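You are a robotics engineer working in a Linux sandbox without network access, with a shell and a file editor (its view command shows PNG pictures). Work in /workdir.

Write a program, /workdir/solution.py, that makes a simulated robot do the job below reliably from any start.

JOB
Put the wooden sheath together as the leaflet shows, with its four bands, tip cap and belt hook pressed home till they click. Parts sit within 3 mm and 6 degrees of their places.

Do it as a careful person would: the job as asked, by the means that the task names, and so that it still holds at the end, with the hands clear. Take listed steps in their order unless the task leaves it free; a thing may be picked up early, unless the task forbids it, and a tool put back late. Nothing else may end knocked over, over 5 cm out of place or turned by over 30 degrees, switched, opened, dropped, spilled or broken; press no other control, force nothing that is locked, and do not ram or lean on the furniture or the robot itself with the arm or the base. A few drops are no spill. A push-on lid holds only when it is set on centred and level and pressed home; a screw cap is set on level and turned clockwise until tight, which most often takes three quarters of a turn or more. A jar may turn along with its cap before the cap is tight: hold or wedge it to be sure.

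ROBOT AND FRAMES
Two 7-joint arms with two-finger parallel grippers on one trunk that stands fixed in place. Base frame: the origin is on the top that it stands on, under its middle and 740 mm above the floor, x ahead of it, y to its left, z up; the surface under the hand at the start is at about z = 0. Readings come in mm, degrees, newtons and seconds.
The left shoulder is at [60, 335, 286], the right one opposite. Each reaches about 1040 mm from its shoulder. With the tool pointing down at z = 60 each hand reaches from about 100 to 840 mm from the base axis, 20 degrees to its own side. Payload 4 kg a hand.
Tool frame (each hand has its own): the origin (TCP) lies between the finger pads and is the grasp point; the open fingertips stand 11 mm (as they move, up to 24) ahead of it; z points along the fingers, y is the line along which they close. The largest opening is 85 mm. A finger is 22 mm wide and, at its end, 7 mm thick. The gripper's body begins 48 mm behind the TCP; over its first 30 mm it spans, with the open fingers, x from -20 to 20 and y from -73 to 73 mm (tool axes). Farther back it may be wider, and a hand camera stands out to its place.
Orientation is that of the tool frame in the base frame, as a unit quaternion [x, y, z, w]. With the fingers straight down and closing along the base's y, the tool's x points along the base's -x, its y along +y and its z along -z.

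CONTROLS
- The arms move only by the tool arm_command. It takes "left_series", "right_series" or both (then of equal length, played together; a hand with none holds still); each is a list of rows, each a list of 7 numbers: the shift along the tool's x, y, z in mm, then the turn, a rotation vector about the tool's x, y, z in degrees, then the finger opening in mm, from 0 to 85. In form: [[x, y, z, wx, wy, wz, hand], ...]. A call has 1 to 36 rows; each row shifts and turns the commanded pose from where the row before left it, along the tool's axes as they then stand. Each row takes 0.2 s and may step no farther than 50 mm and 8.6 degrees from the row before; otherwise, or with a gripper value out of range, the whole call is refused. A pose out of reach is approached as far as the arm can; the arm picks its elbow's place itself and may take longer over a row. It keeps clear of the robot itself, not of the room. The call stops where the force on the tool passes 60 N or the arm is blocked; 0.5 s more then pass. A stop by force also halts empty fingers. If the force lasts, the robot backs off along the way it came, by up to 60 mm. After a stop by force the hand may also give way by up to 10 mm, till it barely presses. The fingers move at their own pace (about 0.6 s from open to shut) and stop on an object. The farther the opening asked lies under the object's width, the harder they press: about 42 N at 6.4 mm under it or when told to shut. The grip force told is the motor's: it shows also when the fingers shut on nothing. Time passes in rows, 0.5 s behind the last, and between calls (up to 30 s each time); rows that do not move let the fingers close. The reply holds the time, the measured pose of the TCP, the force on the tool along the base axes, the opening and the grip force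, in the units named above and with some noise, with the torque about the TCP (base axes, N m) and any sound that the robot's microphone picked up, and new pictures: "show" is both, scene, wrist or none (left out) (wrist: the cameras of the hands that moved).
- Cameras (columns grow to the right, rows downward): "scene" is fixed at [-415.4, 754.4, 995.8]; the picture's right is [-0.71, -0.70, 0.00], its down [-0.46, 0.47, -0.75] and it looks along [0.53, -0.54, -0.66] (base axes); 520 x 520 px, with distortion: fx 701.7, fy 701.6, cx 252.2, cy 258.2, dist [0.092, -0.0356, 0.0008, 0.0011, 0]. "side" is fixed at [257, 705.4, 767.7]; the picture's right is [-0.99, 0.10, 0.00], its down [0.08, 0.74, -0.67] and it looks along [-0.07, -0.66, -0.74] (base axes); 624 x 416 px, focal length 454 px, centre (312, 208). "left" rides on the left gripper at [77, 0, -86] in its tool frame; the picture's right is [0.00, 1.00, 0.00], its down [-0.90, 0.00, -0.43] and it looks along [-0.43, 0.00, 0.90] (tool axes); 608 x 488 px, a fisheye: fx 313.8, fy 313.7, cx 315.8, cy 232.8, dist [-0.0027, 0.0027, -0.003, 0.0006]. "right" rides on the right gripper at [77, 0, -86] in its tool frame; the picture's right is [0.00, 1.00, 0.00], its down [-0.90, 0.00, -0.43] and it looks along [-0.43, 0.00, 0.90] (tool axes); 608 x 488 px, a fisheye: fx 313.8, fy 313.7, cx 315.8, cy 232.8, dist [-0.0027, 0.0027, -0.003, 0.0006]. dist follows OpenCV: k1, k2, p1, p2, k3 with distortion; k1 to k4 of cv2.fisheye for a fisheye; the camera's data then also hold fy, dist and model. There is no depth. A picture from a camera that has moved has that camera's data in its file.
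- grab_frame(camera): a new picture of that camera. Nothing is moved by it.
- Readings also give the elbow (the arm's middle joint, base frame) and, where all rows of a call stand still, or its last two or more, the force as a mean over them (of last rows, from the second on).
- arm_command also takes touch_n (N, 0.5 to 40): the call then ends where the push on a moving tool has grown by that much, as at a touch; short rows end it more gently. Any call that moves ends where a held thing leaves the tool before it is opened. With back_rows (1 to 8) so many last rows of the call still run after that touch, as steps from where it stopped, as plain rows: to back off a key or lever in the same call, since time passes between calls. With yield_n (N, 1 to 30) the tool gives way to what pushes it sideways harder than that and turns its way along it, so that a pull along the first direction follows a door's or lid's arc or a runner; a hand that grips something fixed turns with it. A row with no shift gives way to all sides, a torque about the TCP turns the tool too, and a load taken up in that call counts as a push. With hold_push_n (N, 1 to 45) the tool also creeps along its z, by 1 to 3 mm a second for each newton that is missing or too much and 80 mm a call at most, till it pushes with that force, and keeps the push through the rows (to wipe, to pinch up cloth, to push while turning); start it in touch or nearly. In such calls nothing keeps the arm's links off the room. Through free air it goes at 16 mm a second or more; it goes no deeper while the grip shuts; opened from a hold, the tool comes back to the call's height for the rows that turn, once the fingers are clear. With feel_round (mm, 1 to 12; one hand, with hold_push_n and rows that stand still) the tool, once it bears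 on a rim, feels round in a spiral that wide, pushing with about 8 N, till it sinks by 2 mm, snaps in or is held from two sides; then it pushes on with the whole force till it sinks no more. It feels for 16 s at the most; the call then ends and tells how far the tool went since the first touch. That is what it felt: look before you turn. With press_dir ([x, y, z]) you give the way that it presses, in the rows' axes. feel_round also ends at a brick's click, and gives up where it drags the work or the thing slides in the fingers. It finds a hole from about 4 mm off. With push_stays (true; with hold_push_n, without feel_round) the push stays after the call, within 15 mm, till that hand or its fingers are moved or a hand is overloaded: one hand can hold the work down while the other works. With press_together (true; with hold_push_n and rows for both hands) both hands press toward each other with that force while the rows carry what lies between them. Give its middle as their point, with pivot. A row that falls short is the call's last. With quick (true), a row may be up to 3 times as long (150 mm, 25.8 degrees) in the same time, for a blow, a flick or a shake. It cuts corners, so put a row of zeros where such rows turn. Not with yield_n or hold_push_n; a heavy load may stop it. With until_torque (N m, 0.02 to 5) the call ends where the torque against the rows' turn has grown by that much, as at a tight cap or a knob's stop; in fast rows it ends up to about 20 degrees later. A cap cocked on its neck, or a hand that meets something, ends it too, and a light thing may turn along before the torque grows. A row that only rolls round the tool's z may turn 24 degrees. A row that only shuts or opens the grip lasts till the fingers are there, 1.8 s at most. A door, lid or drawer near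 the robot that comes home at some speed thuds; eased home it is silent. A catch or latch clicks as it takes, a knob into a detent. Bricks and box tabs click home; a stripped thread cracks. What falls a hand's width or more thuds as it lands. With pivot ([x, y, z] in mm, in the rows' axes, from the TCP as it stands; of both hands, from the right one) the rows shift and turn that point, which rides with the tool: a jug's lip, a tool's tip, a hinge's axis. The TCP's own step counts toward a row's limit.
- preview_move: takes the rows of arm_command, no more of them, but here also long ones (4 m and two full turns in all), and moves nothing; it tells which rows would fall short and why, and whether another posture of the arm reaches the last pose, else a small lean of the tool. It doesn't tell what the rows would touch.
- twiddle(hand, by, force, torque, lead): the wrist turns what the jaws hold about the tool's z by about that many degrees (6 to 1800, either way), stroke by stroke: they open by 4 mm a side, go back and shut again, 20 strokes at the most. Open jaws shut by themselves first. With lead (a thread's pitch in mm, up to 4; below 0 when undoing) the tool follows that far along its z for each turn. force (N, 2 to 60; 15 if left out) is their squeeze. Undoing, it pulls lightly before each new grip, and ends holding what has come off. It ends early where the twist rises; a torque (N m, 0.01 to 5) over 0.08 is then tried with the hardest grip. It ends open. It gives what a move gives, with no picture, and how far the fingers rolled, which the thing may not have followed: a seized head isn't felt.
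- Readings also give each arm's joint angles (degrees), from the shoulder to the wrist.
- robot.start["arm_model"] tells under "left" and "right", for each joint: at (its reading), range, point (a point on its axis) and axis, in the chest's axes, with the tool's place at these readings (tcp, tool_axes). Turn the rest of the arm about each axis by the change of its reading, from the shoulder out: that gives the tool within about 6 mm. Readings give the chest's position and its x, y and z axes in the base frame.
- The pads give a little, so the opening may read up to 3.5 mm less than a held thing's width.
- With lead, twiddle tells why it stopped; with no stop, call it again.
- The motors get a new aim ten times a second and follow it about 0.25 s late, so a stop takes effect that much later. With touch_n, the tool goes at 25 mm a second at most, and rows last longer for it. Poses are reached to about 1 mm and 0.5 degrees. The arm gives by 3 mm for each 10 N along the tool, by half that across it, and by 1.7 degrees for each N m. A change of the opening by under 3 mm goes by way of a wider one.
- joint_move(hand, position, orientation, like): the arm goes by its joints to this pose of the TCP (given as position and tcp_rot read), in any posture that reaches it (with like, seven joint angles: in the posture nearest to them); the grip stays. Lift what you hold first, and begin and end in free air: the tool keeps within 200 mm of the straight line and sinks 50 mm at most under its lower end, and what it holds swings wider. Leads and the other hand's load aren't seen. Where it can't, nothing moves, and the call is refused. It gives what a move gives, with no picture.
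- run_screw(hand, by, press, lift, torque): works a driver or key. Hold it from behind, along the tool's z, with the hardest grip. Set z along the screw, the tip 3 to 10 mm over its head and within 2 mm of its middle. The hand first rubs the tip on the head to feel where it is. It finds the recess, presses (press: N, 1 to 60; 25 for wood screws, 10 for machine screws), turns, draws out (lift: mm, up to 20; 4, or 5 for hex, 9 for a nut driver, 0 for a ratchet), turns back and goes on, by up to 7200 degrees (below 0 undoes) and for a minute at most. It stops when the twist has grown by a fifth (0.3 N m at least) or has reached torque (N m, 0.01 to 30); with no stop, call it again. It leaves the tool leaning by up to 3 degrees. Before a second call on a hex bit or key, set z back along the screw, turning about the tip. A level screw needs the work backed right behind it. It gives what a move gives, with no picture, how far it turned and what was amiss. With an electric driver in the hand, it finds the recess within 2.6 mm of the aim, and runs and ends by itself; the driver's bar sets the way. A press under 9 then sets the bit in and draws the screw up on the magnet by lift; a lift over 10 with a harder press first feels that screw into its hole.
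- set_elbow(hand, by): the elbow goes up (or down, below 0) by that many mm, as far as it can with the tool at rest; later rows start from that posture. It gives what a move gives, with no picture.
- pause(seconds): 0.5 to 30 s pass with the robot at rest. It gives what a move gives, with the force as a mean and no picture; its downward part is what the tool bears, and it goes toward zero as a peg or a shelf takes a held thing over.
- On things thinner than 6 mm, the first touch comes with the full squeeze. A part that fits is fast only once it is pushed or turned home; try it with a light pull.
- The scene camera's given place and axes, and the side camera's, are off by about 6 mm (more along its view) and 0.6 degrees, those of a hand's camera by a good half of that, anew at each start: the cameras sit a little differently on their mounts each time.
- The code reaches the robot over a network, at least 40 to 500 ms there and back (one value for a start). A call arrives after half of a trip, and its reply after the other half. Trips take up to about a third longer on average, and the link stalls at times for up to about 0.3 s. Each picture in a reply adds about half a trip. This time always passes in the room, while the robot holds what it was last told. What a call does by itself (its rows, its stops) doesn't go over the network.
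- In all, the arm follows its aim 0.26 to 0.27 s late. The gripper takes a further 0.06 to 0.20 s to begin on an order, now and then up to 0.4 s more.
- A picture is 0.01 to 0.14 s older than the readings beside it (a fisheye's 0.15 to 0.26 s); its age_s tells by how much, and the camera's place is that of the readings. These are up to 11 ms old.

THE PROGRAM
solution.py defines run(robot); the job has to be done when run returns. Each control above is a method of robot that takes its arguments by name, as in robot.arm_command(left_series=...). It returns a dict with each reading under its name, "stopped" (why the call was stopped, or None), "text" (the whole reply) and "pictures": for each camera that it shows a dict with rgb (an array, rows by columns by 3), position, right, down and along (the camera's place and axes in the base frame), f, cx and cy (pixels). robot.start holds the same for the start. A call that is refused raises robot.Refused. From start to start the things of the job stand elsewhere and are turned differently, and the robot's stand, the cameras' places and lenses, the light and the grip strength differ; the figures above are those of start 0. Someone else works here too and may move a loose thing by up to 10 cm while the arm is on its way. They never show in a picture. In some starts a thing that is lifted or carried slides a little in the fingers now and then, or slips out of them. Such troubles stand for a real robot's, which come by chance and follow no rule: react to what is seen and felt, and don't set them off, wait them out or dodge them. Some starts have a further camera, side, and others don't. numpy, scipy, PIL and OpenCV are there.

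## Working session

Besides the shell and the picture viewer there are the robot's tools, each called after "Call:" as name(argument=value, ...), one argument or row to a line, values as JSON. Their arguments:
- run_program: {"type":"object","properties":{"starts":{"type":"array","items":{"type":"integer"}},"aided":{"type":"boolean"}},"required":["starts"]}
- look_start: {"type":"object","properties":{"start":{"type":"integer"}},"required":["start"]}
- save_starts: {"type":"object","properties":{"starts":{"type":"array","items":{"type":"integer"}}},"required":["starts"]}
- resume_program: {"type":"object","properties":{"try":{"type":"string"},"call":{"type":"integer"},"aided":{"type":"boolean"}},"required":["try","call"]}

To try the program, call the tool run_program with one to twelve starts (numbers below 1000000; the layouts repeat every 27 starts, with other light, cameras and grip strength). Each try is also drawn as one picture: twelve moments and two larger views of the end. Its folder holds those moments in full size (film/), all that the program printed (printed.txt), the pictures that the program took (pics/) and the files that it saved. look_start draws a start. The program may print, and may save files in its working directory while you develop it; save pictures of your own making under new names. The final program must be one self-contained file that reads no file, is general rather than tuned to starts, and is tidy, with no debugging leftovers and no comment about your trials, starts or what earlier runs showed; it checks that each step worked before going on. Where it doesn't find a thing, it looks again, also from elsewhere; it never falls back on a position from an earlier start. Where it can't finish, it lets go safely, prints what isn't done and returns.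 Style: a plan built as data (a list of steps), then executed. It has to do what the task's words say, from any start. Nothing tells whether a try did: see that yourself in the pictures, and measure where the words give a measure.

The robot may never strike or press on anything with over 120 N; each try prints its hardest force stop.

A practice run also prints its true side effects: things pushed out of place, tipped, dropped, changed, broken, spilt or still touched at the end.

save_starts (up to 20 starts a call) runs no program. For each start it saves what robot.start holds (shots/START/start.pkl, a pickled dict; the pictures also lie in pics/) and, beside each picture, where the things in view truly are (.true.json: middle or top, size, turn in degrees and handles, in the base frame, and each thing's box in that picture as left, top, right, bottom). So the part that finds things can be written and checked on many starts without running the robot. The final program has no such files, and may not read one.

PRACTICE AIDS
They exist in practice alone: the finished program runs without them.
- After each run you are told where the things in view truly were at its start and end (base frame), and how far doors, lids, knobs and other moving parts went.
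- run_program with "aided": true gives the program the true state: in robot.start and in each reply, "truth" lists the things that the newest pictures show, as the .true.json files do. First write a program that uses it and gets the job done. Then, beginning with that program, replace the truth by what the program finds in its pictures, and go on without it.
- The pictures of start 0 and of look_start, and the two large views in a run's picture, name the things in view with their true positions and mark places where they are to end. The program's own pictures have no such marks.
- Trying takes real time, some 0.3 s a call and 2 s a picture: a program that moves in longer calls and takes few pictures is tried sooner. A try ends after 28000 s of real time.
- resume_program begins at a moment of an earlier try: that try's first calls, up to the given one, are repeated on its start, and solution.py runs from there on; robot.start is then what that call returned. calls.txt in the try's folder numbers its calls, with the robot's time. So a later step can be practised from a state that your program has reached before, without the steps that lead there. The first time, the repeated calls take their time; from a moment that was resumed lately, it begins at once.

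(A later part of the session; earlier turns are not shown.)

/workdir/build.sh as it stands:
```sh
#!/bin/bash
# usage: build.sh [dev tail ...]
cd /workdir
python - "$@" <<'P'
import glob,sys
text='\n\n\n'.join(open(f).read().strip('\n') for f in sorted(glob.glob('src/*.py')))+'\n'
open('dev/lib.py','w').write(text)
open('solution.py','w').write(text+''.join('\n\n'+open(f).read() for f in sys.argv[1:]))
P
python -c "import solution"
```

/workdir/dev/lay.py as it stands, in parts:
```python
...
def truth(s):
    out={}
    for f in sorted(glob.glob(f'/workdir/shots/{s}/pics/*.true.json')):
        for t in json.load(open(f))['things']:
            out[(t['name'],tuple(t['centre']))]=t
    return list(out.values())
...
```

```bash
cd /workdir && cat src/80_banding.py src/90_plan.py
```

```text
# ---------------------------------------------------------------- bands and cap: one hand holds the sheath, the other slides them on

TIP_X, TIP_Z = 335.0, 9.9
# For each part: where its origin is when it is home (x, z), how far its leading edge is ahead of that, and where the sheath is held.
BRASS_SEATS = {BANDS[0]: (77.5, 14.2, 7.5, 42), BANDS[1]: (142.5, 13.3, 7.5, 106), BANDS[2]: (207.5, 12.4, 7.5, 166),
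               BANDS[3]: (267.5, 11.5, 7.5, 166), CAP: (315.0, 10.6, 0.0, 166)}
BALANCED_X = 106        # held nearer to the mouth than this, the sheath tips in the fingers
WAITING_X = 180.0       # where the first band is left while the sheath is taken anew by its mouth
LIFTS = 14.0, 45.0


def holder_hold(x):
    """The hand leans toward the mouth, away from the other one."""
    return Hold(low_corner(x, 1.5, 0, WORK_LEAN, wood_width(x)), wood_width(x))


def stand_costs(bench, room, holder, poses):
    """What it costs to work on the sheath at each of some poses, with this hand holding it and the arms not crossed."""
    needs = [(holder, holder_hold(x).pose, wood_width(x)) for x in (42, 106, 166)]
    places = [(shape, x, z + 1.5) for shape, (x, z, _, _) in BRASS_SEATS.items()] + [(BANDS[0], TIP_X + 25, TIP_Z + LIFTS[1])]
    needs += [(holder.other, shift(x, 0, z) @ HOLDS[shape][0].pose, HOLDS[shape][0].width) for shape, x, z in places]
    askew = np.abs(wrap(heading(poses) + 90 * holder.side))
    costs = np.where(askew < 50, askew / 100 + np.abs(wrap(heading(poses) - heading(bench.body.pose))) / 150, np.inf)
    for hand, tool, _ in needs:
        able = np.flatnonzero(np.isfinite(costs))
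        costs[able[~room.in_reach(hand.side, poses[able] @ tool) | (wrist_of(poses[able] @ tool)[:, 0] < 180)]] = np.inf
    able = np.flatnonzero(np.isfinite(costs))
    costs[able[room.gap(placed(poses[able], thinned(SHEATH.skin, 12))) < -2]] = np.inf
    for hand, tool, width in needs:
        able = np.flatnonzero(np.isfinite(costs))
        costs[able] += grasp_costs(bench, room, hand, poses[able] @ tool, width)[0] / 3
    return costs + norm(placed(poses, SHEATH.middle[None])[:, 0] - bench.body.middle) / 500


def find_holder(bench):
    """The hand that is to hold the sheath; where the two hands cannot work well on it as it lies, it is first carried elsewhere."""
    body = bench.body
    for _ in range(3):
        locate(bench, body)
        room, holder = bench.room(body), bench.hands[int(heading(body.pose) > 0)]
        here = stand_costs(bench, room, holder, body.pose[None])[0]
        if np.isfinite(here) and bench.stand_chosen:
            return holder
        spots, yaws = table_grid((460, 0), 260, 20).reshape(-1, 3), np.arange(-180, 180, 10)
        poses = np.array([shift(*spot) for spot in spots])[:, None] @ np.array([turn(z=yaw) @ SHEATH.rests[0] for yaw in yaws])
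        poses = poses.reshape(-1, 4, 4)
        costs = np.min([stand_costs(bench, room, hand, poses) for hand in bench.hands], 0)
        bench.stand_chosen = True
        if np.isinf(min(here, costs.min())):
            break
        if here > costs.min() + 0.8:
            goals = [poses[i] for i in np.argsort(costs)[:8] if costs[i] < costs.min() + 0.3]
            put_down(bench, fetch(bench, body, ends_at(bench, body, goals)))
    raise Trouble("no place was found where both hands can work on the sheath")


def grasp_at(bench, hand, thing, hold):
    """The grasp of a thing where it lies on the table, be it the sheath or a part on it."""
    costs, openings = grasp_costs(bench, bench.room(bench.body), hand, (thing.pose @ hold.pose)[None], hold.width)
    return Grasp(hand, hold, thing.pose, openings[0], costs[0])


def place_on_sheath(bench, part):
    return (inverse(bench.body.pose) @ part.pose)[:3, 3]


def slide(bench, worker, x, z, y=0.0, **how):
    """Move the held part to a place on the sheath; tells whether it was stopped."""
    return worker.move(bench.body.pose @ shift(x, y, z) @ inverse(worker.load.seat), **how)


def slide_along(bench, worker, x, z):
    """Slide the held part on toward the mouth; where it catches on an edge, back off and try a little to the side."""
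    part = worker.load
    for dy, dz in ((0, 0), (0, 1), (1, 0.5), (-1, 0.5), (0, -1), (0, 2), (2, 0), (-2, 0), (0, -2), (0, 3.5), (0, -3.5)):
        if dy or dz:
            slide(bench, worker, place_on_sheath(bench, part)[0] + 4, z + dz, dy, step=2)
        stopped = slide(bench, worker, x, z + dz, dy, step=5, touch_n=5)
        if not (worker.has_load() and worker.other.has_load()):
            raise Trouble("something slipped out of the fingers")
        if not stopped or place_on_sheath(bench, part)[0] < x + 1:
            return dy, dz
    raise Trouble(f"the {part.shape.name} is stuck on the sheath")


def shove(bench, worker, force):
    """Push the held part toward the mouth till it resists with this force, or pull if that is below 0; tells whether it resisted."""
    way = -np.sign(force) * bench.body.pose[:3, 0]
    stopped = worker.move(shift(*(1.3 * abs(force) + (10 if force > 0 else 3)) * way) @ worker.tool, 0.8, touch_n=abs(force))
    worker.ease()
    if not (worker.has_load() and worker.other.has_load()):
        raise Trouble("something slipped out of the fingers")
    return bool(stopped)


def push_home(bench, worker):
    """Slide the held part to its seat and press it, harder each time, till it clicks; one that is already fast stands a light pull."""
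    part, rig = worker.load, bench.rig
    x, z, _, _ = BRASS_SEATS[part.shape]
    slide_along(bench, worker, x + 3, z)
    worker.ease()
    for force in (6, 10, 14):
        heard = len(rig.heard)
        shove(bench, worker, force)
        part.home = "snap" in rig.heard[heard:] or shove(bench, worker, -3)
        if part.home:
            return
    raise Trouble(f"the {part.shape.name} did not click home")


def on_sheath(bench, part, margin=10.0):
    if part not in bench.brass:
        return False
    x, y, z = place_on_sheath(bench, part)
    return 60 < x < TIP_X - margin and abs(y) < 10 and abs(z - 12) < 10


def lay_down(bench):
    """Lower the sheath gently, together with the part that a hand may hold on it, and let go of both."""
    body, hands = bench.body, [hand for hand in bench.hands if hand.load is bench.body or on_sheath(bench, hand.load)]
    floor = 1.8 if any(hand.load is not body for hand in hands) else rest_height(bench, body)
    for stop, step in ((floor + 4, 6.0), (floor - 1, 0.7)):
        gripped_at = placed(inverse(body.pose), body.carrier.tool[:3, 3])[0]
        drop = min(stop - placed(body.pose, (gripped_at, 0, 0))[2], -0.01)
        heights = np.linspace(0, drop, int(np.ceil(-drop / step)) + 1)[1:]
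        if bench.rig.play({hand: np.array([shift(z=z) @ hand.tool for z in heights]) for hand in hands}, touch_n=7):
            break
    body.ride(None)
    for hand in sorted(hands, key=lambda hand: hand.load is body):
        if (part := hand.load) is body:
            let_go(hand, hand.width + 12)
        else:
            let_go(hand, hand.width + 12, body)
            part.seat = shift(max(part.seat[0, 3], BRASS_SEATS[part.shape][0]), 0, BRASS_SEATS[part.shape][1])
    body.pose = shift(*body.pose[:2, 3], floor) @ turn(z=heading(body.pose))
    for hand in hands:
        hand.rise(HOVER, 12)


def thread(bench, part):
    """Bring a band or the cap over the tip of the lifted sheath, and home if the holding hand leaves room for that."""
    body = bench.body
    locate(bench, part)
    holder = find_holder(bench)
    worker, hold = holder.other, HOLDS[part.shape][0]
    x, z, lead, held_at = BRASS_SEATS[part.shape]
    ends = [Grasp(hand, each, part.pose, cost=0.0 if (hand, each) == (worker, hold) else np.inf)
            for hand, each in itertools.product(bench.hands, HOLDS[part.shape])]
    fetch(bench, part, ends)
    before_tip = shift(TIP_X + lead + 12, 0, TIP_Z)
    bench.hover(worker, shift(z=LIFTS[1]) @ body.pose @ before_tip @ hold.pose)
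    room = bench.room(body)
    low = shift(z=LIFTS[0]) @ body.pose @ before_tip
    clear = room.gap(placed(low, part.shape.skin)) > 3 and min(room.hand_gaps(low @ hold.pose, hold.width, hold.width)) > 3
    take(bench, body, grasp_at(bench, holder, body, holder_hold(max(held_at, BALANCED_X))))
    lift(holder, LIFTS[0] if clear else LIFTS[1])
    if worker.move(body.pose @ before_tip @ inverse(part.seat), 10, still=1, touch_n=5):
        raise Trouble(f"the {part.shape.name} met something before the tip")
    views = [holder.picture(), worker.picture()]
    look_in_hand(bench, holder, views)
    look_in_hand(bench, worker, views[1:])
    worker.settle(body.pose @ shift(TIP_X + lead + 4, 0, TIP_Z) @ inverse(part.seat), step=5)
    slide_along(bench, worker, TIP_X + lead - 6, TIP_Z)
    if lead:
        slide_along(bench, worker, TIP_X + lead - 16, z + 0.3)
    if held_at < BALANCED_X:
        slide_along(bench, worker, WAITING_X, z + 0.3)
    else:
        push_home(bench, worker)
    lay_down(bench)


def press(bench, part):
    """Take hold of the sheath and of a part that is on it, and press that home."""
    body, holder = bench.body, find_holder(bench)
    worker, hold = holder.other, HOLDS[part.shape][0]
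    look_over(bench)
    if part.carrier is not body:
        return
    take(bench, body, grasp_at(bench, holder, body, holder_hold(BRASS_SEATS[part.shape][3])))
    worker.opening = grasp_at(bench, worker, part, hold).opening
    bench.hover(worker, part.pose @ hold.pose)
    close_on(bench, worker, part, hold)
    part.ride(worker)
    worker.load, worker.gripped = part, worker.width
    bench.rig.play({hand: np.array([shift(z=z) @ hand.tool for z in np.arange(1.0, 7.0)]) for hand in bench.hands}, still=1)
    push_home(bench, worker)
    lay_down(bench)


def brass_along(view, pose, xs):
    """How much the sheath's top looks like brass at some places along it: yellow, or striped by reflections."""
    heights = np.interp(xs, (77, 325), (29.5, 22))
    strip = placed(pose, [np.c_[xs, np.full(len(xs), y), heights] for y in range(-8, 9, 2)])
    tones = np.array([view.sample(np.ascontiguousarray(tone), strip).mean(0) for tone in view.tones])
    stripes = ramp(norm(np.gradient(tones, xs, axis=1).T), 0.03, 0.07)
    return np.maximum(stripes, view.sample(view.share("brass"), strip).mean(0))


def look_over(bench):
    """Find where along the sheath each brass part is, and whether the hook stands in its slot."""
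    body, view, xs = bench.body, look_at_body(bench), np.arange(50, 400, 0.5)
    brass = brass_along(view, body.pose, xs)
    for part in [part for part in bench.brass[::-1] if part.carrier is body]:
        (x, z, lead, _), half = BRASS_SEATS[part.shape], round(np.ptp(part.shape.points[:, 0])) + 1
        match = np.convolve(brass, np.r_[np.full(6, -1 / 12), np.full(2 * half + 1, 0.5 / half), np.full(6, -1 / 12)], "same")
        places = xs - part.shape.middle[0]
        best = np.where((places > x - 4) & (places - lead < TIP_X), match, 0).argmax()
        brass[max(best - half, 0):] = 0
        part.seat, part.home = shift(places[best], 0, z), part.home and places[best] < x + 3.5
        if match[best] < 0.25:
            part.lose()
    if bench.hook.carrier is body:
        right, high = (likeness(view, HOOK, shift(z=z) @ bench.hook.pose, 1)[0] for z in (0, 8))
        if right < max(high, 0.3):
            bench.hook.lose()
# ---------------------------------------------------------------- the plan

MOST_TRIES = 8      # of one step


@dataclass
class Step:
    name: str
    done: callable
    action: callable
    tries: int = 0


def inspect(bench):
    look_over(bench)
    bench.inspected = all(part.home for part in (*bench.brass, bench.hook))


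def make_plan(bench):
    """The leaflet's steps in their order, each with the test that tells whether it is done."""
    def pegs_in():
        return sum(peg.carrier is bench.body for peg in bench.pegs)

    plan = [Step("look the table over", lambda: bench.surveyed, survey)]
    plan += [Step(f"put peg {count} in", lambda count=count: pegs_in() >= count, set_peg) for count in (1, 2, 3, 4)]
    plan += [Step("lay the front on the pegs", lambda: bench.body.shape is SHEATH, set_front)]
    for part in bench.brass:
        plan += [Step(f"slide {part.shape.name} on", lambda part=part: part.carrier is bench.body, functools.partial(thread, part=part)),
                 Step(f"press {part.shape.name} home", lambda part=part: part.home, functools.partial(press, part=part))]
    return plan + [Step("put the belt hook in", lambda: bench.hook.carrier is bench.body, set_hook),
                   Step("press the belt hook home", lambda: bench.hook.home, press_hook),
                   Step("check the finished sheath", lambda: bench.inspected, inspect)]


def note_drops(bench):
    """Account for what has slipped out of the fingers."""
    for hand in bench.hands:
        if hand.load:
            hand.grip(0.0)
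        if hand.load and not hand.has_load():
            thing, hand.load = hand.load, None
            if on_sheath(bench, thing):
                thing.ride(bench.body)
            elif thing is bench.body and on_sheath(bench, hand.other.load):
                thing.ride(hand.other)
            else:
                thing.lose()


def set_aside(bench, hand):
    """Put the held thing back where it was taken from, or failing that down where it is."""
    try:
        put_down(bench, hand.grasp)
    except Trouble:
        thing = hand.load
        hand.rise(-max(placed(thing.pose, thing.shape.points)[:, 2].min(), 0), 5, touch_n=4)
        let_go(hand, min(hand.width + 14, WIDE_OPEN))
        thing.lose()
        hand.rise(HOVER, 12)


def free_hands(bench):
    """After trouble: leave on the table whatever the hands hold, and draw them clear."""
    note_drops(bench)
    for hand in bench.hands:
        if not hand.load:
            hand.grip(hand.opening or min(hand.width + 14, WIDE_OPEN))
            hand.rise(max(70 - hand.tool[2, 3], 0), 12)
        elif on_sheath(bench, hand.load, -25) and not on_sheath(bench, hand.load):
            hand.move(shift(*35 * bench.body.pose[:3, 0]) @ hand.tool, 5, touch_n=10)
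    if any(on_sheath(bench, hand.load) for hand in bench.hands):
        lay_down(bench)
    for hand in sorted(bench.hands, key=lambda hand: hand.load is not bench.body):
        if hand.load:
            set_aside(bench, hand)


def start_afresh(bench):
    """Trust no place any more, and look the table over again."""
    for thing in bench.known():
        if not thing.carrier:
            thing.lost = True
    bench.surveyed = bench.stand_chosen = False


def heed_pops(bench):
    """A pop means that a part has come loose; which one is not known, so all are pressed again."""
    if "pop" in bench.rig.heard:
        bench.inspected = False
        for part in (*bench.brass, bench.hook):
            part.home = False
    bench.rig.heard.clear()


def run(robot):
    bench = Bench(robot)
    plan = make_plan(bench)
    while (step := next((step for step in plan if not step.done()), None)) and step.tries < MOST_TRIES:
        step.tries += 1
        try:
            step.action(bench)
        except (Trouble, robot.Refused) as trouble:
            print(f"{step.name}: {trouble}")
            free_hands(bench)
            if step.tries % 3 == 0:
                start_afresh(bench)
        heed_pops(bench)
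    for hand in bench.hands:
        hand.rise(max(150 - hand.tool[2, 3], 0))
    left = [step.name for step in plan if not step.done()]
    print("Not done: " + ", ".join(left) if left else "The sheath is put together.")
```

```bash
cd /workdir && cat dev/trace.py dev/st.py dev/stub.py dev/lay.py dev/ed.py dev/fv.py; ls; ls runs 2>/dev/null | tail -20
```

```text
import pickle as _pk, time as _tm, os as _os, sys as _sys
from PIL import Image as _Im
np.set_printoptions(suppress=True, linewidth=200, precision=1, floatmode='fixed')
_LOG = open('trace.txt', 'w'); _N = [0]; _V = [0]; _B = [None]; _FITS = []; _RESUME = None; _PICS = {}; _HEARD = []; _VIEWS = []
_T = [0]; _CAP = [6, 1700]
class _Stop(Exception): pass
def _log(*a, **k): print(*a, file=_LOG, flush=True, **k)
class _Rec:
    def __init__(s, r): s.r = r; s.start = r.start; s.Refused = r.Refused
    def __getattr__(s, n):
        f = getattr(s.r, n)
        def g(**kw):
            out = f(**kw); _N[0] += 1
            if n == 'arm_command':
                how = {k: v for k, v in kw.items() if 'series' not in k}
                extra = [l.replace('the force on the tool changed by as much as was asked', 'force').replace('stopped in ', '').split('; the commanded')[0][:200] for l in out['text'].split('\n') if not l.startswith(('left_', 'right_', 'chest', 'time', 'left joints', 'right joints')) and 'joints allow' not in l]
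                for h in ('left', 'right'):
                    if h + '_series' in kw and (how or extra or _V[0]):
                        _log('     ', _N[0], h[0], np.array(out[h + '_position']), 'F', np.array(out.get(h + '_mean force', out[h + '_force'])), 'w', out[h + '_gripper_width'], 'touch' * ('touch_n' in how), extra or '')
            elif n == 'preview_move' and 'short' in out['text']: _log('      preview', out['text'][:150].replace('\n', ' '))
            if n == 'grab_frame': _PICS[id(out['pictures'][kw['camera']]['rgb'])] = _N[0]
            _HEARD.extend(f'{w.strip()}@{_N[0]}' for w in re.findall(r'heard:(.*)', out['text']))
            if out.get('truth'): s.truth = out['truth']
            return out
        return g
def _wrap(name, tell=lambda *a, **k: ''):
    f = globals()[name]
    def g(*a, **k):
        _log(f'  {name} @{_N[0]}', tell(*a, **k)); return f(*a, **k)
    globals()[name] = g
def _g(g): return f'{g.hand.name} lean {np.degrees(np.arcsin(-g.tool[2, 0])):.0f} w{g.hold.width:.0f} open {g.opening:.0f} cost {g.cost:.1f} at {g.tool[:3, 3]} yaw {to_stance(g.tool)[3]:.0f}'
_wrap('take', lambda b, t, g: t.shape.name + ' ' + _g(g)); _wrap('put_down', lambda b, g: _g(g)); _wrap('sink'); _wrap('free_hands'); _wrap('start_afresh'); _wrap('press_down'); _wrap('lay_down'); _wrap('push_home'); _wrap('take_stock', lambda b, v: [t.shape.name for t in missing(b.things)])
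_wrap('shove', lambda b, w, f: f'{f} from {place_on_sheath(b, w.load)}'); _wrap('slide_along', lambda b, w, x, z: f'{place_on_sheath(b, w.load)} -> {x} {z}')
_settle = Hand.settle
def _s(h, goal, *a, **k):
    n = _N[0]; _settle(h, goal, *a, **k); _log(f'      settle x{_N[0] - n}', h.tool[:3, 3] - goal[:3, 3], to_six(h.tool @ inverse(goal))[3:])
Hand.settle = _s
_push = push_home
def push_home(*a):
    _V[0] = 1
    try: return _push(*a)
    finally: _V[0] = 0
_fit = fit
def fit(shape, pose, views, *a, **k):
    out = _fit(shape, pose, views, *a, **k); who = _sys._getframe(1).f_code.co_name
    if who not in ('recognise', 'find_leaflet', '<listcomp>'):
        ax = k.get('axes', pose); d = ax[:3, :3].T @ (placed(out[0], shape.middle) - placed(pose, shape.middle)); r = ax[:3, :3].T @ to_six(out[0] @ inverse(pose))[3:]
        _log(f'    fit#{len(_FITS)} {who} {shape.name} support {out[1]:.2f} d', d, r, 'at', placed(out[0], shape.middle), f'{heading(out[0]):.2f}', end=' ')
        T = getattr(_B[0].rig.robot, 'truth', None)
        if T:
            t = min(T, key=lambda t: norm(np.array(t['centre']) - placed(out[0], shape.middle))); _log('T', np.array(t['centre']).astype(int), int(t['yaw']), t['tilt'], end='')
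        _log()
        _FITS.append(dict(who=who, shape=shape.name, before=pose, after=out[0], support=out[1], others=[(o.shape.name, o.pose) for o in k.get('others', ())], axes=ax,
                          views=[dict(id=id(v), rgb=v.rgb, focal=v.focal, centre=v.centre, fisheye=v.fisheye, bends=v.bends, pose=v.pose, tool=v.tool, opening=v.opening) for v in views[:2]]))
    return out
_recognise = recognise
def recognise(views, shape, near, floor, others, *a):
    out = _recognise(views, shape, near, floor, others, *a)
    if shape in (PEG, HOOK): _log(f'    recognise {shape.name} @{_N[0]}', near, f'{out[0]:.2f}', placed(out[1], shape.middle), f'yaw {heading(out[1]):.0f} up {out[1][2, 2]:.0f}')
    return out
_visit = visit
def visit(bench, views, spots, shapes, floor, count):
    out = _visit(bench, views, spots, shapes, floor, count)
    if len(shapes) > 1:
        for r in out: _log('    found', np.array([100 * s for s, _ in r]).round().astype(int), placed(r[0][1], shapes[0].middle))
    return out
_picture = Hand.picture
def _p(h):
    v = _picture(h); _VIEWS.append((_N[0], h.name, v.tool, v.opening, h.mount)); return v
Hand.picture = _p
_calibrate = calibrate
def calibrate(h, *a):
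    m = h.mount; g = _calibrate(h, *a); _log('    calibrate', h.name, len(a[0]), g, h.mount[:3, 3] - m[:3, 3], to_six(h.mount @ inverse(m))[3:] * 10); return g
_likeness = likeness
def likeness(view, shape, pose, *a):
    out = _likeness(view, shape, pose, *a); who = _sys._getframe(2).f_code.co_name
    if who == 'check_pegs' or (who == 'look_over' and shape is HOOK): _log(f'      likeness {shape.name} {out[0]:.2f}')
    return out
_look_over = look_over
def look_over(b):
    _look_over(b); _log('    seats', np.array([p.seat[0, 3] - BRASS_SEATS[p.shape][0] for p in b.brass if p.carrier is b.body]))
_SH = {s.name: s for s in (BACK, FRONT, SHEATH, PEG, CAP, HOOK, PLATE, LEAFLET, *BANDS)}
def _all(b): return [b.body, b.front, b.hook, *b.pegs, *b.brass, b.plate, b.leaflet]
def _save(b):
    A = _all(b)
    _pk.dump(dict(things=[(t.shape.name, t.seat, t.lost, t.home, A.index(t.carrier) if t.carrier in A else None, t in b.things) for t in A], mounts=[h.mount for h in b.hands], openings=[h.opening for h in b.hands], active=b.hands.index(b.active)), open(f'state_{_N[0]}.pkl', 'wb'))
def _load(b, f):
    S = _pk.load(open(f, 'rb')); A = _all(b); _N[0] = int(f.split('_')[-1][:-4])
    for t, (n, seat, lost, home, c, _) in zip(A, S['things']): t.shape, t.seat, t.lost, t.home, t.carrier = _SH[n], seat, lost, home, None if c is None else A[c]
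    b.things = [t for t, s in zip(A, S['things']) if s[-1]]; b.note_leaflet(b.leaflet.pose); b.surveyed = True; b.active = b.hands[S['active']]
    for h, m, o in zip(b.hands, S['mounts'], S['openings']): h.mount, h.opening = m, o
_make_plan = make_plan
def make_plan(bench):
    _B[0] = bench
    if _RESUME: _load(bench, _RESUME)
    plan = _make_plan(bench)
    for step in plan:
        def act(b, step=step, f=step.action):
            _log(f'== {step.name} @{_N[0]} t={b.rig.reply["time"]:.0f} cpu={_tm.process_time():.0f}')
            if b.surveyed: _save(b)
            try: f(b)
            except Trouble as e:
                _log('  TROUBLE', e, f'@{_N[0]}'); _T[0] += 1
                if _T[0] > _CAP[0]: print(step.name, e, 'ABORT'); raise _Stop
                raise
            if b.rig.reply["time"] > _CAP[1]: print(step.name, 'ABORT by time'); raise _Stop
        step.action = act
    return plan
_run = run
def run(robot):
    if _RESUME:
        robot.start.setdefault('pictures', {})
        if not all(h in robot.start['pictures'] for h in ('left', 'right')):
            for h in ('left', 'right'): robot.start['pictures'][h] = _pk.load(open('/workdir/shots/0/start.pkl', 'rb'))['pictures'][h]
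    try: _run(_Rec(robot))
    except _Stop: pass
    finally:
        import cv2 as _c
        seen = {}
        for F in _FITS:
            for v in F['views']: v['rgb'] = seen.setdefault(id(v['rgb']), _c.imencode('.png', v['rgb'])[1])
        _pk.dump(_FITS, open('fits.pkl', 'wb')); _pk.dump((_VIEWS, {h.name: h.mount for h in _B[0].hands}), open('views.pkl', 'wb')); print('cpu', round(_tm.process_time()), 'heard', ' '.join(_HEARD))
from stub import *
import lib
_SH = {s.name: s for s in (BACK, FRONT, SHEATH, PEG, CAP, HOOK, PLATE, LEAFLET, *BANDS)}
def _all(b): return [b.body, b.front, b.hook, *b.pegs, *b.brass, b.plate, b.leaflet]
def state(f):
    n=int(f.split('start')[1].split('/')[0])%27; b=Bench(Stub(n)); S = pickle.load(open(f, 'rb')); A = _all(b)
    for t, (n, seat, lost, home, c, _) in zip(A, S['things']): t.shape, t.seat, t.lost, t.home, t.carrier = _SH[n], seat, lost, home, None if c is None else A[c]
    b.things = [t for t, s in zip(A, S['things']) if s[-1]]; b.note_leaflet(b.leaflet.pose); b.surveyed = True; b.active = b.hands[S['active']]
    return b
import sys,pickle,glob; sys.path.insert(0,'/workdir/dev')
from lib import *
from lay import truth
np.set_printoptions(suppress=True,linewidth=160,precision=1)
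class Stub:
    class Refused(Exception): pass
    def __init__(s,n):
        s.start=pickle.load(open(f'/workdir/shots/{n}/start.pkl','rb')); s.state=dict(s.start); s.T={}; s.rows=0
        for h in('left','right'):
            T=shift(*s.start[h+'_position']); T[:3,:3]=Rotation.from_quat(s.start[h+'_tcp_rot']).as_matrix(); s.T[h]=T
    def arm_command(s,**kw):
        s.state=dict(s.state)
        for h,side in(('left',1),('right',-1)):
            for r in kw.get(h+'_series',[]):
                assert norm(np.array(r[:3]))<=50 and norm(np.array(r[3:6]))<=8.6
                s.T[h]=s.T[h]@from_six(r[:6]); s.state[h+'_gripper_width']=r[6]; s.rows+=1
            T=s.T[h]; s.state.update({h+'_position':T[:3,3],h+'_tcp_rot':Rotation.from_matrix(T[:3,:3]).as_quat(),h+'_elbow':elbow_of(side,T,10)})
        return s.state
    def preview_move(s,**kw): return {'text':'ok'}
    def set_elbow(s,**kw): return s.state
    def grab_frame(s,camera): return s.start
def leaflet(n):
    t=[t for t in truth(n) if 'leaflet' in t['name']][0]; return shift(*t['centre'][:2])@turn(z=t['yaw'])
if __name__=='__main__':
    for n in range(27):
        b=Bench(Stub(n)); b.note_leaflet(leaflet(n)); out=[]
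        for h in b.hands:
            b=Bench(Stub(n)); b.note_leaflet(leaflet(n)); h=b.hands[h.side<0]
            try: b.park(h); b.park(h.other); out.append(b.rig.robot.rows)
            except Trouble as e: out.append(str(e))
        print(n,[b.parks[h][:3,3].round().tolist() for h in b.hands],out)
import json,glob,numpy as np,pickle
def truth(s):
    out={}
    for f in sorted(glob.glob(f'/workdir/shots/{s}/pics/*.true.json')):
        for t in json.load(open(f))['things']:
            out[(t['name'],tuple(t['centre']))]=t
    return list(out.values())
if __name__=='__main__':
    import cv2
    S=np.full((5*330,6*310,3),255,np.uint8)
    for s in range(27):
        oy,ox=(s//6)*330,(s%6)*310
        px=lambda p:(int(ox+155-p[1]*.28),int(oy+300-p[0]*.28))
        cv2.rectangle(S,(ox,oy),(ox+309,oy+329),(200,200,200)); cv2.putText(S,str(s),(ox+4,oy+18),0,.6,(0,0,0),2)
        for c,r in(((0,0),48),((60,330),50),((60,-330),50)): cv2.circle(S,px(c),int(r*.28),(120,120,120),1)
        for t in truth(s):
            c=np.array(t['centre']); n=t['name']; y=np.radians(t['yaw']); X=np.array([np.cos(y),np.sin(y),0]); Y=np.array([-X[1],X[0],0])
            box=lambda a,b,col:cv2.polylines(S,[np.array([px(c+i*a*X+j*b*Y) for i,j in((1,1),(1,-1),(-1,-1),(-1,1))])],True,col,1)
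            if 'leaflet' in n: box(210,96,(255,0,0)); cv2.line(S,px(c+210*X+96*Y),px(c-210*X+96*Y),(255,0,0),3)
            elif 'front' in n: box(171,30,(0,140,255)); cv2.circle(S,px(c-150*X),3,(0,0,0))
            elif 'back' in n: box(171,30,(0,200,0))
            elif 'peg' in n: cv2.circle(S,px(c),2,(0,0,255) if t['tilt']<45 else (255,0,255),-1)
            elif 'band' in n: cv2.putText(S,str({58:1,53:2,48:3,43:4}[int(max(t['size']))]),(px(c)[0]-5,px(c)[1]+5),0,.45,(0,100,160),1)
            elif 'cap' in n: cv2.putText(S,'c',(px(c)[0]-5,px(c)[1]+5),0,.5,(0,100,160),1)
            else: box(25,9,(0,0,120))
    cv2.imwrite('pics/a.png',S)
def sub(f, a, b, n=1):
    s = open(f'/workdir/src/{f}.py').read(); assert s.count(a) >= 1, (f, a); open(f'/workdir/src/{f}.py', 'w').write(s.replace(a, b) if n == 0 else s.replace(a, b, n))
def cut(f, a, b, new):
    s = open(f'/workdir/src/{f}.py').read(); i = s.index(a); j = s.index(b, i + 1) if b else len(s); open(f'/workdir/src/{f}.py', 'w').write(s[:i] + new + s[j:])
import sys,pickle,glob; sys.path.insert(0,'/workdir/dev')
from lib import *
from ov import *
from sheet import sheet
np.set_printoptions(suppress=True,linewidth=170,precision=2)
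SH={s.name:s for s in (BACK,FRONT,SHEATH,PEG,CAP,HOOK,PLATE,LEAFLET,*BANDS)}
class H: pass
def mk(d):
    v=View.__new__(View); v.rgb=cv2.imdecode(d['rgb'],1); v.images={}
    for k in('focal','centre','fisheye','bends','tool','opening'): setattr(v,k,d[k])
    v.hand=H(); v.hand.mount=inverse(d['tool'])@d['pose']; return v
def fits(run):
    F=pickle.load(open(glob.glob(f'/workdir/runs/{run}/fits.pkl')[0],'rb'))
    return F
def get(f): return SH[f['shape']],[mk(d) for d in f['views']],[Thing(SH[n],p) for n,p in f['others']]
if __name__=='__main__':
    F=fits(sys.argv[1]); ims=[]; half=int(sys.argv[2])
    for k in sys.argv[3:]:
        f=F[int(k)]; sh,V,O=get(f)
        for v in V:
            P=placed(f['after'],visible_outline(v,sh,f['after'],O)[0])
            ims.append(overlay(v,[P],1) if not half else overlay(v,[P],max(1,round(200/half)),(placed(f['after'],sh.middle),half)))
    sheet(ims,'/workdir/pics/a.png',min(len(ims),3 if not half else 4))
build.sh
dev
mont.py
pics
runs
shots
solution.py
src
start0
trace.txt
026_start6
026_start9
027_start13
028_start13
029_start13
029_start3
030_start1
030_start3
031_start0
031_start1
031_start10
031_start11
031_start15
031_start2
031_start3
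031_start4
031_start5
031_start6
031_start8
031_start9
```

```bash
cd /workdir && ./build.sh dev/trace.py && for s in 0 6 9 11; do echo "--- $s"; grep -n "==\|TROUBLE\|take \|put_down" runs/031_start$s/trace.txt | head -40; ls runs/031_start$s/state_* | tr '\n' ' '; done
```

```text
--- 0
1:== look the table over @0 t=0 cpu=2
22:== put peg 1 in @139 t=246 cpu=41
23:  take @139 peg right lean 0 w6 open 22 cost 0.0 at [213.3 169.8  44.4] yaw -106
36:== put peg 2 in @157 t=270 cpu=42
37:  take @157 peg right lean 0 w6 open 22 cost 0.0 at [142.6  73.1  33.4] yaw -104
54:== put peg 3 in @196 t=315 cpu=43
55:  take @196 peg right lean -0 w6 open 22 cost 0.4 at [ 44.9 202.9  33.4] yaw -3
68:== put peg 4 in @224 t=354 cpu=44
69:  TROUBLE no way was found to move the peg @224
71:== put peg 4 in @228 t=362 cpu=47
72:  TROUBLE no way was found to move the peg @228
74:== put peg 4 in @232 t=370 cpu=51
75:  TROUBLE no way was found to move the peg @232
78:== look the table over @236 t=378 cpu=54
96:== put peg 4 in @348 t=557 cpu=85
97:  TROUBLE no way was found to move the peg @348
99:== put peg 4 in @352 t=566 cpu=89
100:  TROUBLE no way was found to move the peg @352
102:== put peg 4 in @356 t=574 cpu=93
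103:  TROUBLE no way was found to move the peg @356
106:== look the table over @360 t=583 cpu=97
124:== put peg 4 in @476 t=773 cpu=131
125:  TROUBLE no way was found to move the peg @476
runs/031_start0/state_139.pkl runs/031_start0/state_157.pkl runs/031_start0/state_196.pkl runs/031_start0/state_224.pkl runs/031_start0/state_228.pkl runs/031_start0/state_232.pkl runs/031_start0/state_348.pkl runs/031_start0/state_352.pkl runs/031_start0/state_356.pkl runs/031_start0/state_476.pkl --- 6
1:== look the table over @0 t=0 cpu=2
22:== put peg 1 in @143 t=202 cpu=34
23:  take @143 peg left lean -30 w6 open 22 cost 1.4 at [813.3 -65.9  34.7] yaw 156
38:  TROUBLE a peg does not stand in its hole @169
40:== put peg 1 in @173 t=243 cpu=35
41:  take @173 peg left lean -0 w6 open 22 cost 0.0 at [563.6 148.0  33.4] yaw 167
64:== put peg 2 in @222 t=305 cpu=36
65:  take @222 peg left lean -0 w6 open 22 cost 0.6 at [733.6 151.1  33.4] yaw 137
80:== put peg 3 in @248 t=340 cpu=37
81:  TROUBLE no way was found to move the peg @248
83:== put peg 3 in @252 t=349 cpu=41
84:  TROUBLE no way was found to move the peg @252
86:== put peg 3 in @256 t=358 cpu=45
87:  TROUBLE no way was found to move the peg @256
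90:== look the table over @260 t=366 cpu=49
109:== put peg 3 in @392 t=560 cpu=78
110:  take @392 peg left lean -15 w6 open 22 cost 0.7 at [774.8  74.7  45.5] yaw 166
114:  TROUBLE the fingers hold 0 mm of the peg, not 6 @399
116:== put peg 3 in @403 t=575 cpu=78
117:  TROUBLE no way was found to move the peg @403
119:== put peg 3 in @407 t=584 cpu=82
120:  TROUBLE no way was found to move the peg @407
runs/031_start6/state_143.pkl runs/031_start6/state_173.pkl runs/031_start6/state_222.pkl runs/031_start6/state_248.pkl runs/031_start6/state_252.pkl runs/031_start6/state_256.pkl runs/031_start6/state_392.pkl runs/031_start6/state_403.pkl runs/031_start6/state_407.pkl --- 9
1:== look the table over @0 t=0 cpu=2
22:== put peg 1 in @146 t=213 cpu=35
23:  take @146 peg left lean -0 w6 open 22 cost 0.6 at [719.3  99.2  44.4] yaw 166
36:== put peg 2 in @170 t=245 cpu=36
37:  take @170 peg right lean -30 w6 open 22 cost 2.4 at [ 865.7 -109.3   34.7] yaw 161
50:== put peg 3 in @193 t=278 cpu=36
51:  take @193 peg left lean -30 w6 open 22 cost 1.2 at [845.9 142.5  34.7] yaw 167
64:  TROUBLE a peg does not stand in its hole @217
66:== put peg 3 in @221 t=319 cpu=37
67:  TROUBLE no way was found to move the peg @221
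69:== put peg 3 in @225 t=328 cpu=41
70:  TROUBLE no way was found to move the peg @225
73:== look the table over @229 t=337 cpu=45
92:== put peg 3 in @362 t=526 cpu=74
93:  take @362 peg left lean 0 w6 open 22 cost 0.8 at [735.8 125.7  44.4] yaw 168
97:  TROUBLE the fingers hold 0 mm of the peg, not 6 @370
99:== put peg 3 in @374 t=544 cpu=75
100:  TROUBLE no way was found to move the peg @374
102:== put peg 3 in @378 t=552 cpu=78
103:  TROUBLE no way was found to move the peg @378
106:== look the table over @382 t=561 cpu=82
125:== put peg 3 in @515 t=755 cpu=112
126:  take @515 peg left lean 0 w6 open 22 cost 0.8 at [736.6 125.7  44.4] yaw 165
130:  TROUBLE the fingers hold 0 mm of the peg, not 6 @527
runs/031_start9/state_146.pkl runs/031_start9/state_170.pkl runs/031_start9/state_193.pkl runs/031_start9/state_221.pkl runs/031_start9/state_225.pkl runs/031_start9/state_362.pkl runs/031_start9/state_374.pkl runs/031_start9/state_378.pkl runs/031_start9/state_515.pkl --- 11
1:== look the table over @0 t=0 cpu=2
22:== put peg 1 in @133 t=176 cpu=33
23:  take @133 peg left lean -0 w6 open 22 cost 0.0 at [ 357.7 -141.3   33.4] yaw 92
38:== put peg 2 in @162 t=216 cpu=34
39:  take @162 peg left lean -0 w6 open 22 cost 1.1 at [96.4 70.9 33.4] yaw 88
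54:== put peg 3 in @190 t=251 cpu=35
55:  take @190 peg left lean 0 w6 open 22 cost 0.0 at [ 362.6 -175.7   33.4] yaw 124
70:== put peg 4 in @217 t=284 cpu=36
80:  TROUBLE the peg is nowhere to be seen @332
82:== put peg 4 in @336 t=442 cpu=51
88:  TROUBLE no way was found to move the peg @394
90:== put peg 4 in @398 t=532 cpu=61
91:  TROUBLE no way was found to move the peg @398
94:== look the table over @402 t=540 cpu=64
115:== put peg 4 in @551 t=736 cpu=98
122:  take @605 peg right lean 30 w6 open 14 cost 3.0 at [215.2 -44.7  27.7] yaw -119
124:  TROUBLE the peg is not where it was @609
126:== put peg 4 in @613 t=809 cpu=106
129:  take @629 peg left lean 30 w6 open 14 cost 3.5 at [208.4 -57.0  34.7] yaw -115
132:  TROUBLE the fingers met something on their way to the peg @636
134:== put peg 4 in @640 t=845 cpu=108
135:  TROUBLE no way was found to move the peg @640
138:== look the table over @644 t=852 cpu=110
159:== put peg 4 in @791 t=1042 cpu=137
160:  take @791 peg right lean 30 w6 open 14 cost 3.0 at [214.5 -45.1  27.7] yaw -118
163:  TROUBLE the fingers met something on their way to the peg @796
runs/031_start11/state_133.pkl runs/031_start11/state_162.pkl runs/031_start11/state_190.pkl runs/031_start11/state_217.pkl runs/031_start11/state_336.pkl runs/031_start11/state_398.pkl runs/031_start11/state_551.pkl runs/031_start11/state_613.pkl runs/031_start11/state_640.pkl runs/031_start11/state_791.pkl 
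```

```bash
cd /workdir && python dev/lay.py && python - <<'P'
import sys; sys.path.insert(0,'dev')
from lay import truth
for t in truth(0): print(t)
P
```

```text
{'name': 'sheath back', 'centre': [226.0, 129.0, 6.0], 'size': [11.0, 73.0, 342.0], 'yaw': -103.0, 'tilt': 90, 'foot_top_z': [0.0, 11.0], 'box': [284, 187, 323, 323]}
{'name': 'carved sheath front', 'centre': [353.0, 75.0, 9.0], 'size': [342.0, 73.0, 18.0], 'yaw': -89.0, 'tilt': 0, 'foot_top_z': [0.0, 19.0], 'box': [216, 176, 255, 304]}
{'name': 'sheath peg', 'centre': [38.0, 203.0, 8.0], 'size': [6.0, 6.0, 16.0], 'yaw': -44.0, 'tilt': 0, 'foot_top_z': [0.0, 16.0]}
{'name': 'sheath peg', 'centre': [145.0, 79.0, 8.0], 'size': [6.0, 6.0, 16.0], 'yaw': -145.0, 'tilt': 0, 'foot_top_z': [0.0, 16.0]}
{'name': 'sheath peg', 'centre': [244.0, 305.0, 3.0], 'size': [6.0, 6.0, 16.0], 'yaw': -151.0, 'tilt': 90, 'foot_top_z': [-1.0, 7.0]}
{'name': 'sheath peg', 'centre': [215.0, 176.0, 19.0], 'size': [6.0, 6.0, 16.0], 'yaw': 76.0, 'tilt': 0, 'foot_top_z': [11.0, 27.0]}
{'name': 'brass band', 'centre': [380.0, -199.0, 16.0], 'size': [32.0, 58.0, 15.0], 'yaw': 70.0, 'tilt': 90, 'foot_top_z': [0.0, 32.0], 'box': [214, 138, 238, 155]}
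{'name': 'brass band', 'centre': [229.0, -82.0, 15.0], 'size': [30.0, 53.0, 15.0], 'yaw': -101.0, 'tilt': 90, 'foot_top_z': [0.0, 30.0], 'box': [277, 167, 300, 182]}
{'name': 'brass band', 'centre': [100.0, -129.0, 14.0], 'size': [28.0, 48.0, 15.0], 'yaw': -100.0, 'tilt': 90, 'foot_top_z': [0.0, 28.0], 'box': [329, 152, 349, 166]}
{'name': 'brass band', 'centre': [269.0, -124.0, 13.0], 'size': [26.0, 43.0, 15.0], 'yaw': -116.0, 'tilt': 90, 'foot_top_z': [0.0, 27.0], 'box': [261, 157, 280, 172]}
{'name': 'brass tip cap', 'centre': [188.0, -330.0, 12.0], 'size': [25.0, 36.0, 35.0], 'yaw': 101.0, 'tilt': 90, 'foot_top_z': [0.0, 25.0], 'box': [291, 106, 306, 121]}
{'name': 'belt hook', 'centre': [436.0, 366.0, 14.0], 'size': [51.0, 18.0, 27.0], 'yaw': 112.0, 'tilt': 0, 'foot_top_z': [0.0, 27.0], 'box': [174, 348, 192, 378]}
{'name': 'sheath leaflet', 'centre': [564.0, 93.0, 133.0], 'size': [420.0, 193.0, 265.0], 'yaw': -81.0, 'tilt': 0, 'foot_top_z': [0.0, 265.0], 'box': [37, 87, 188, 350]}
```

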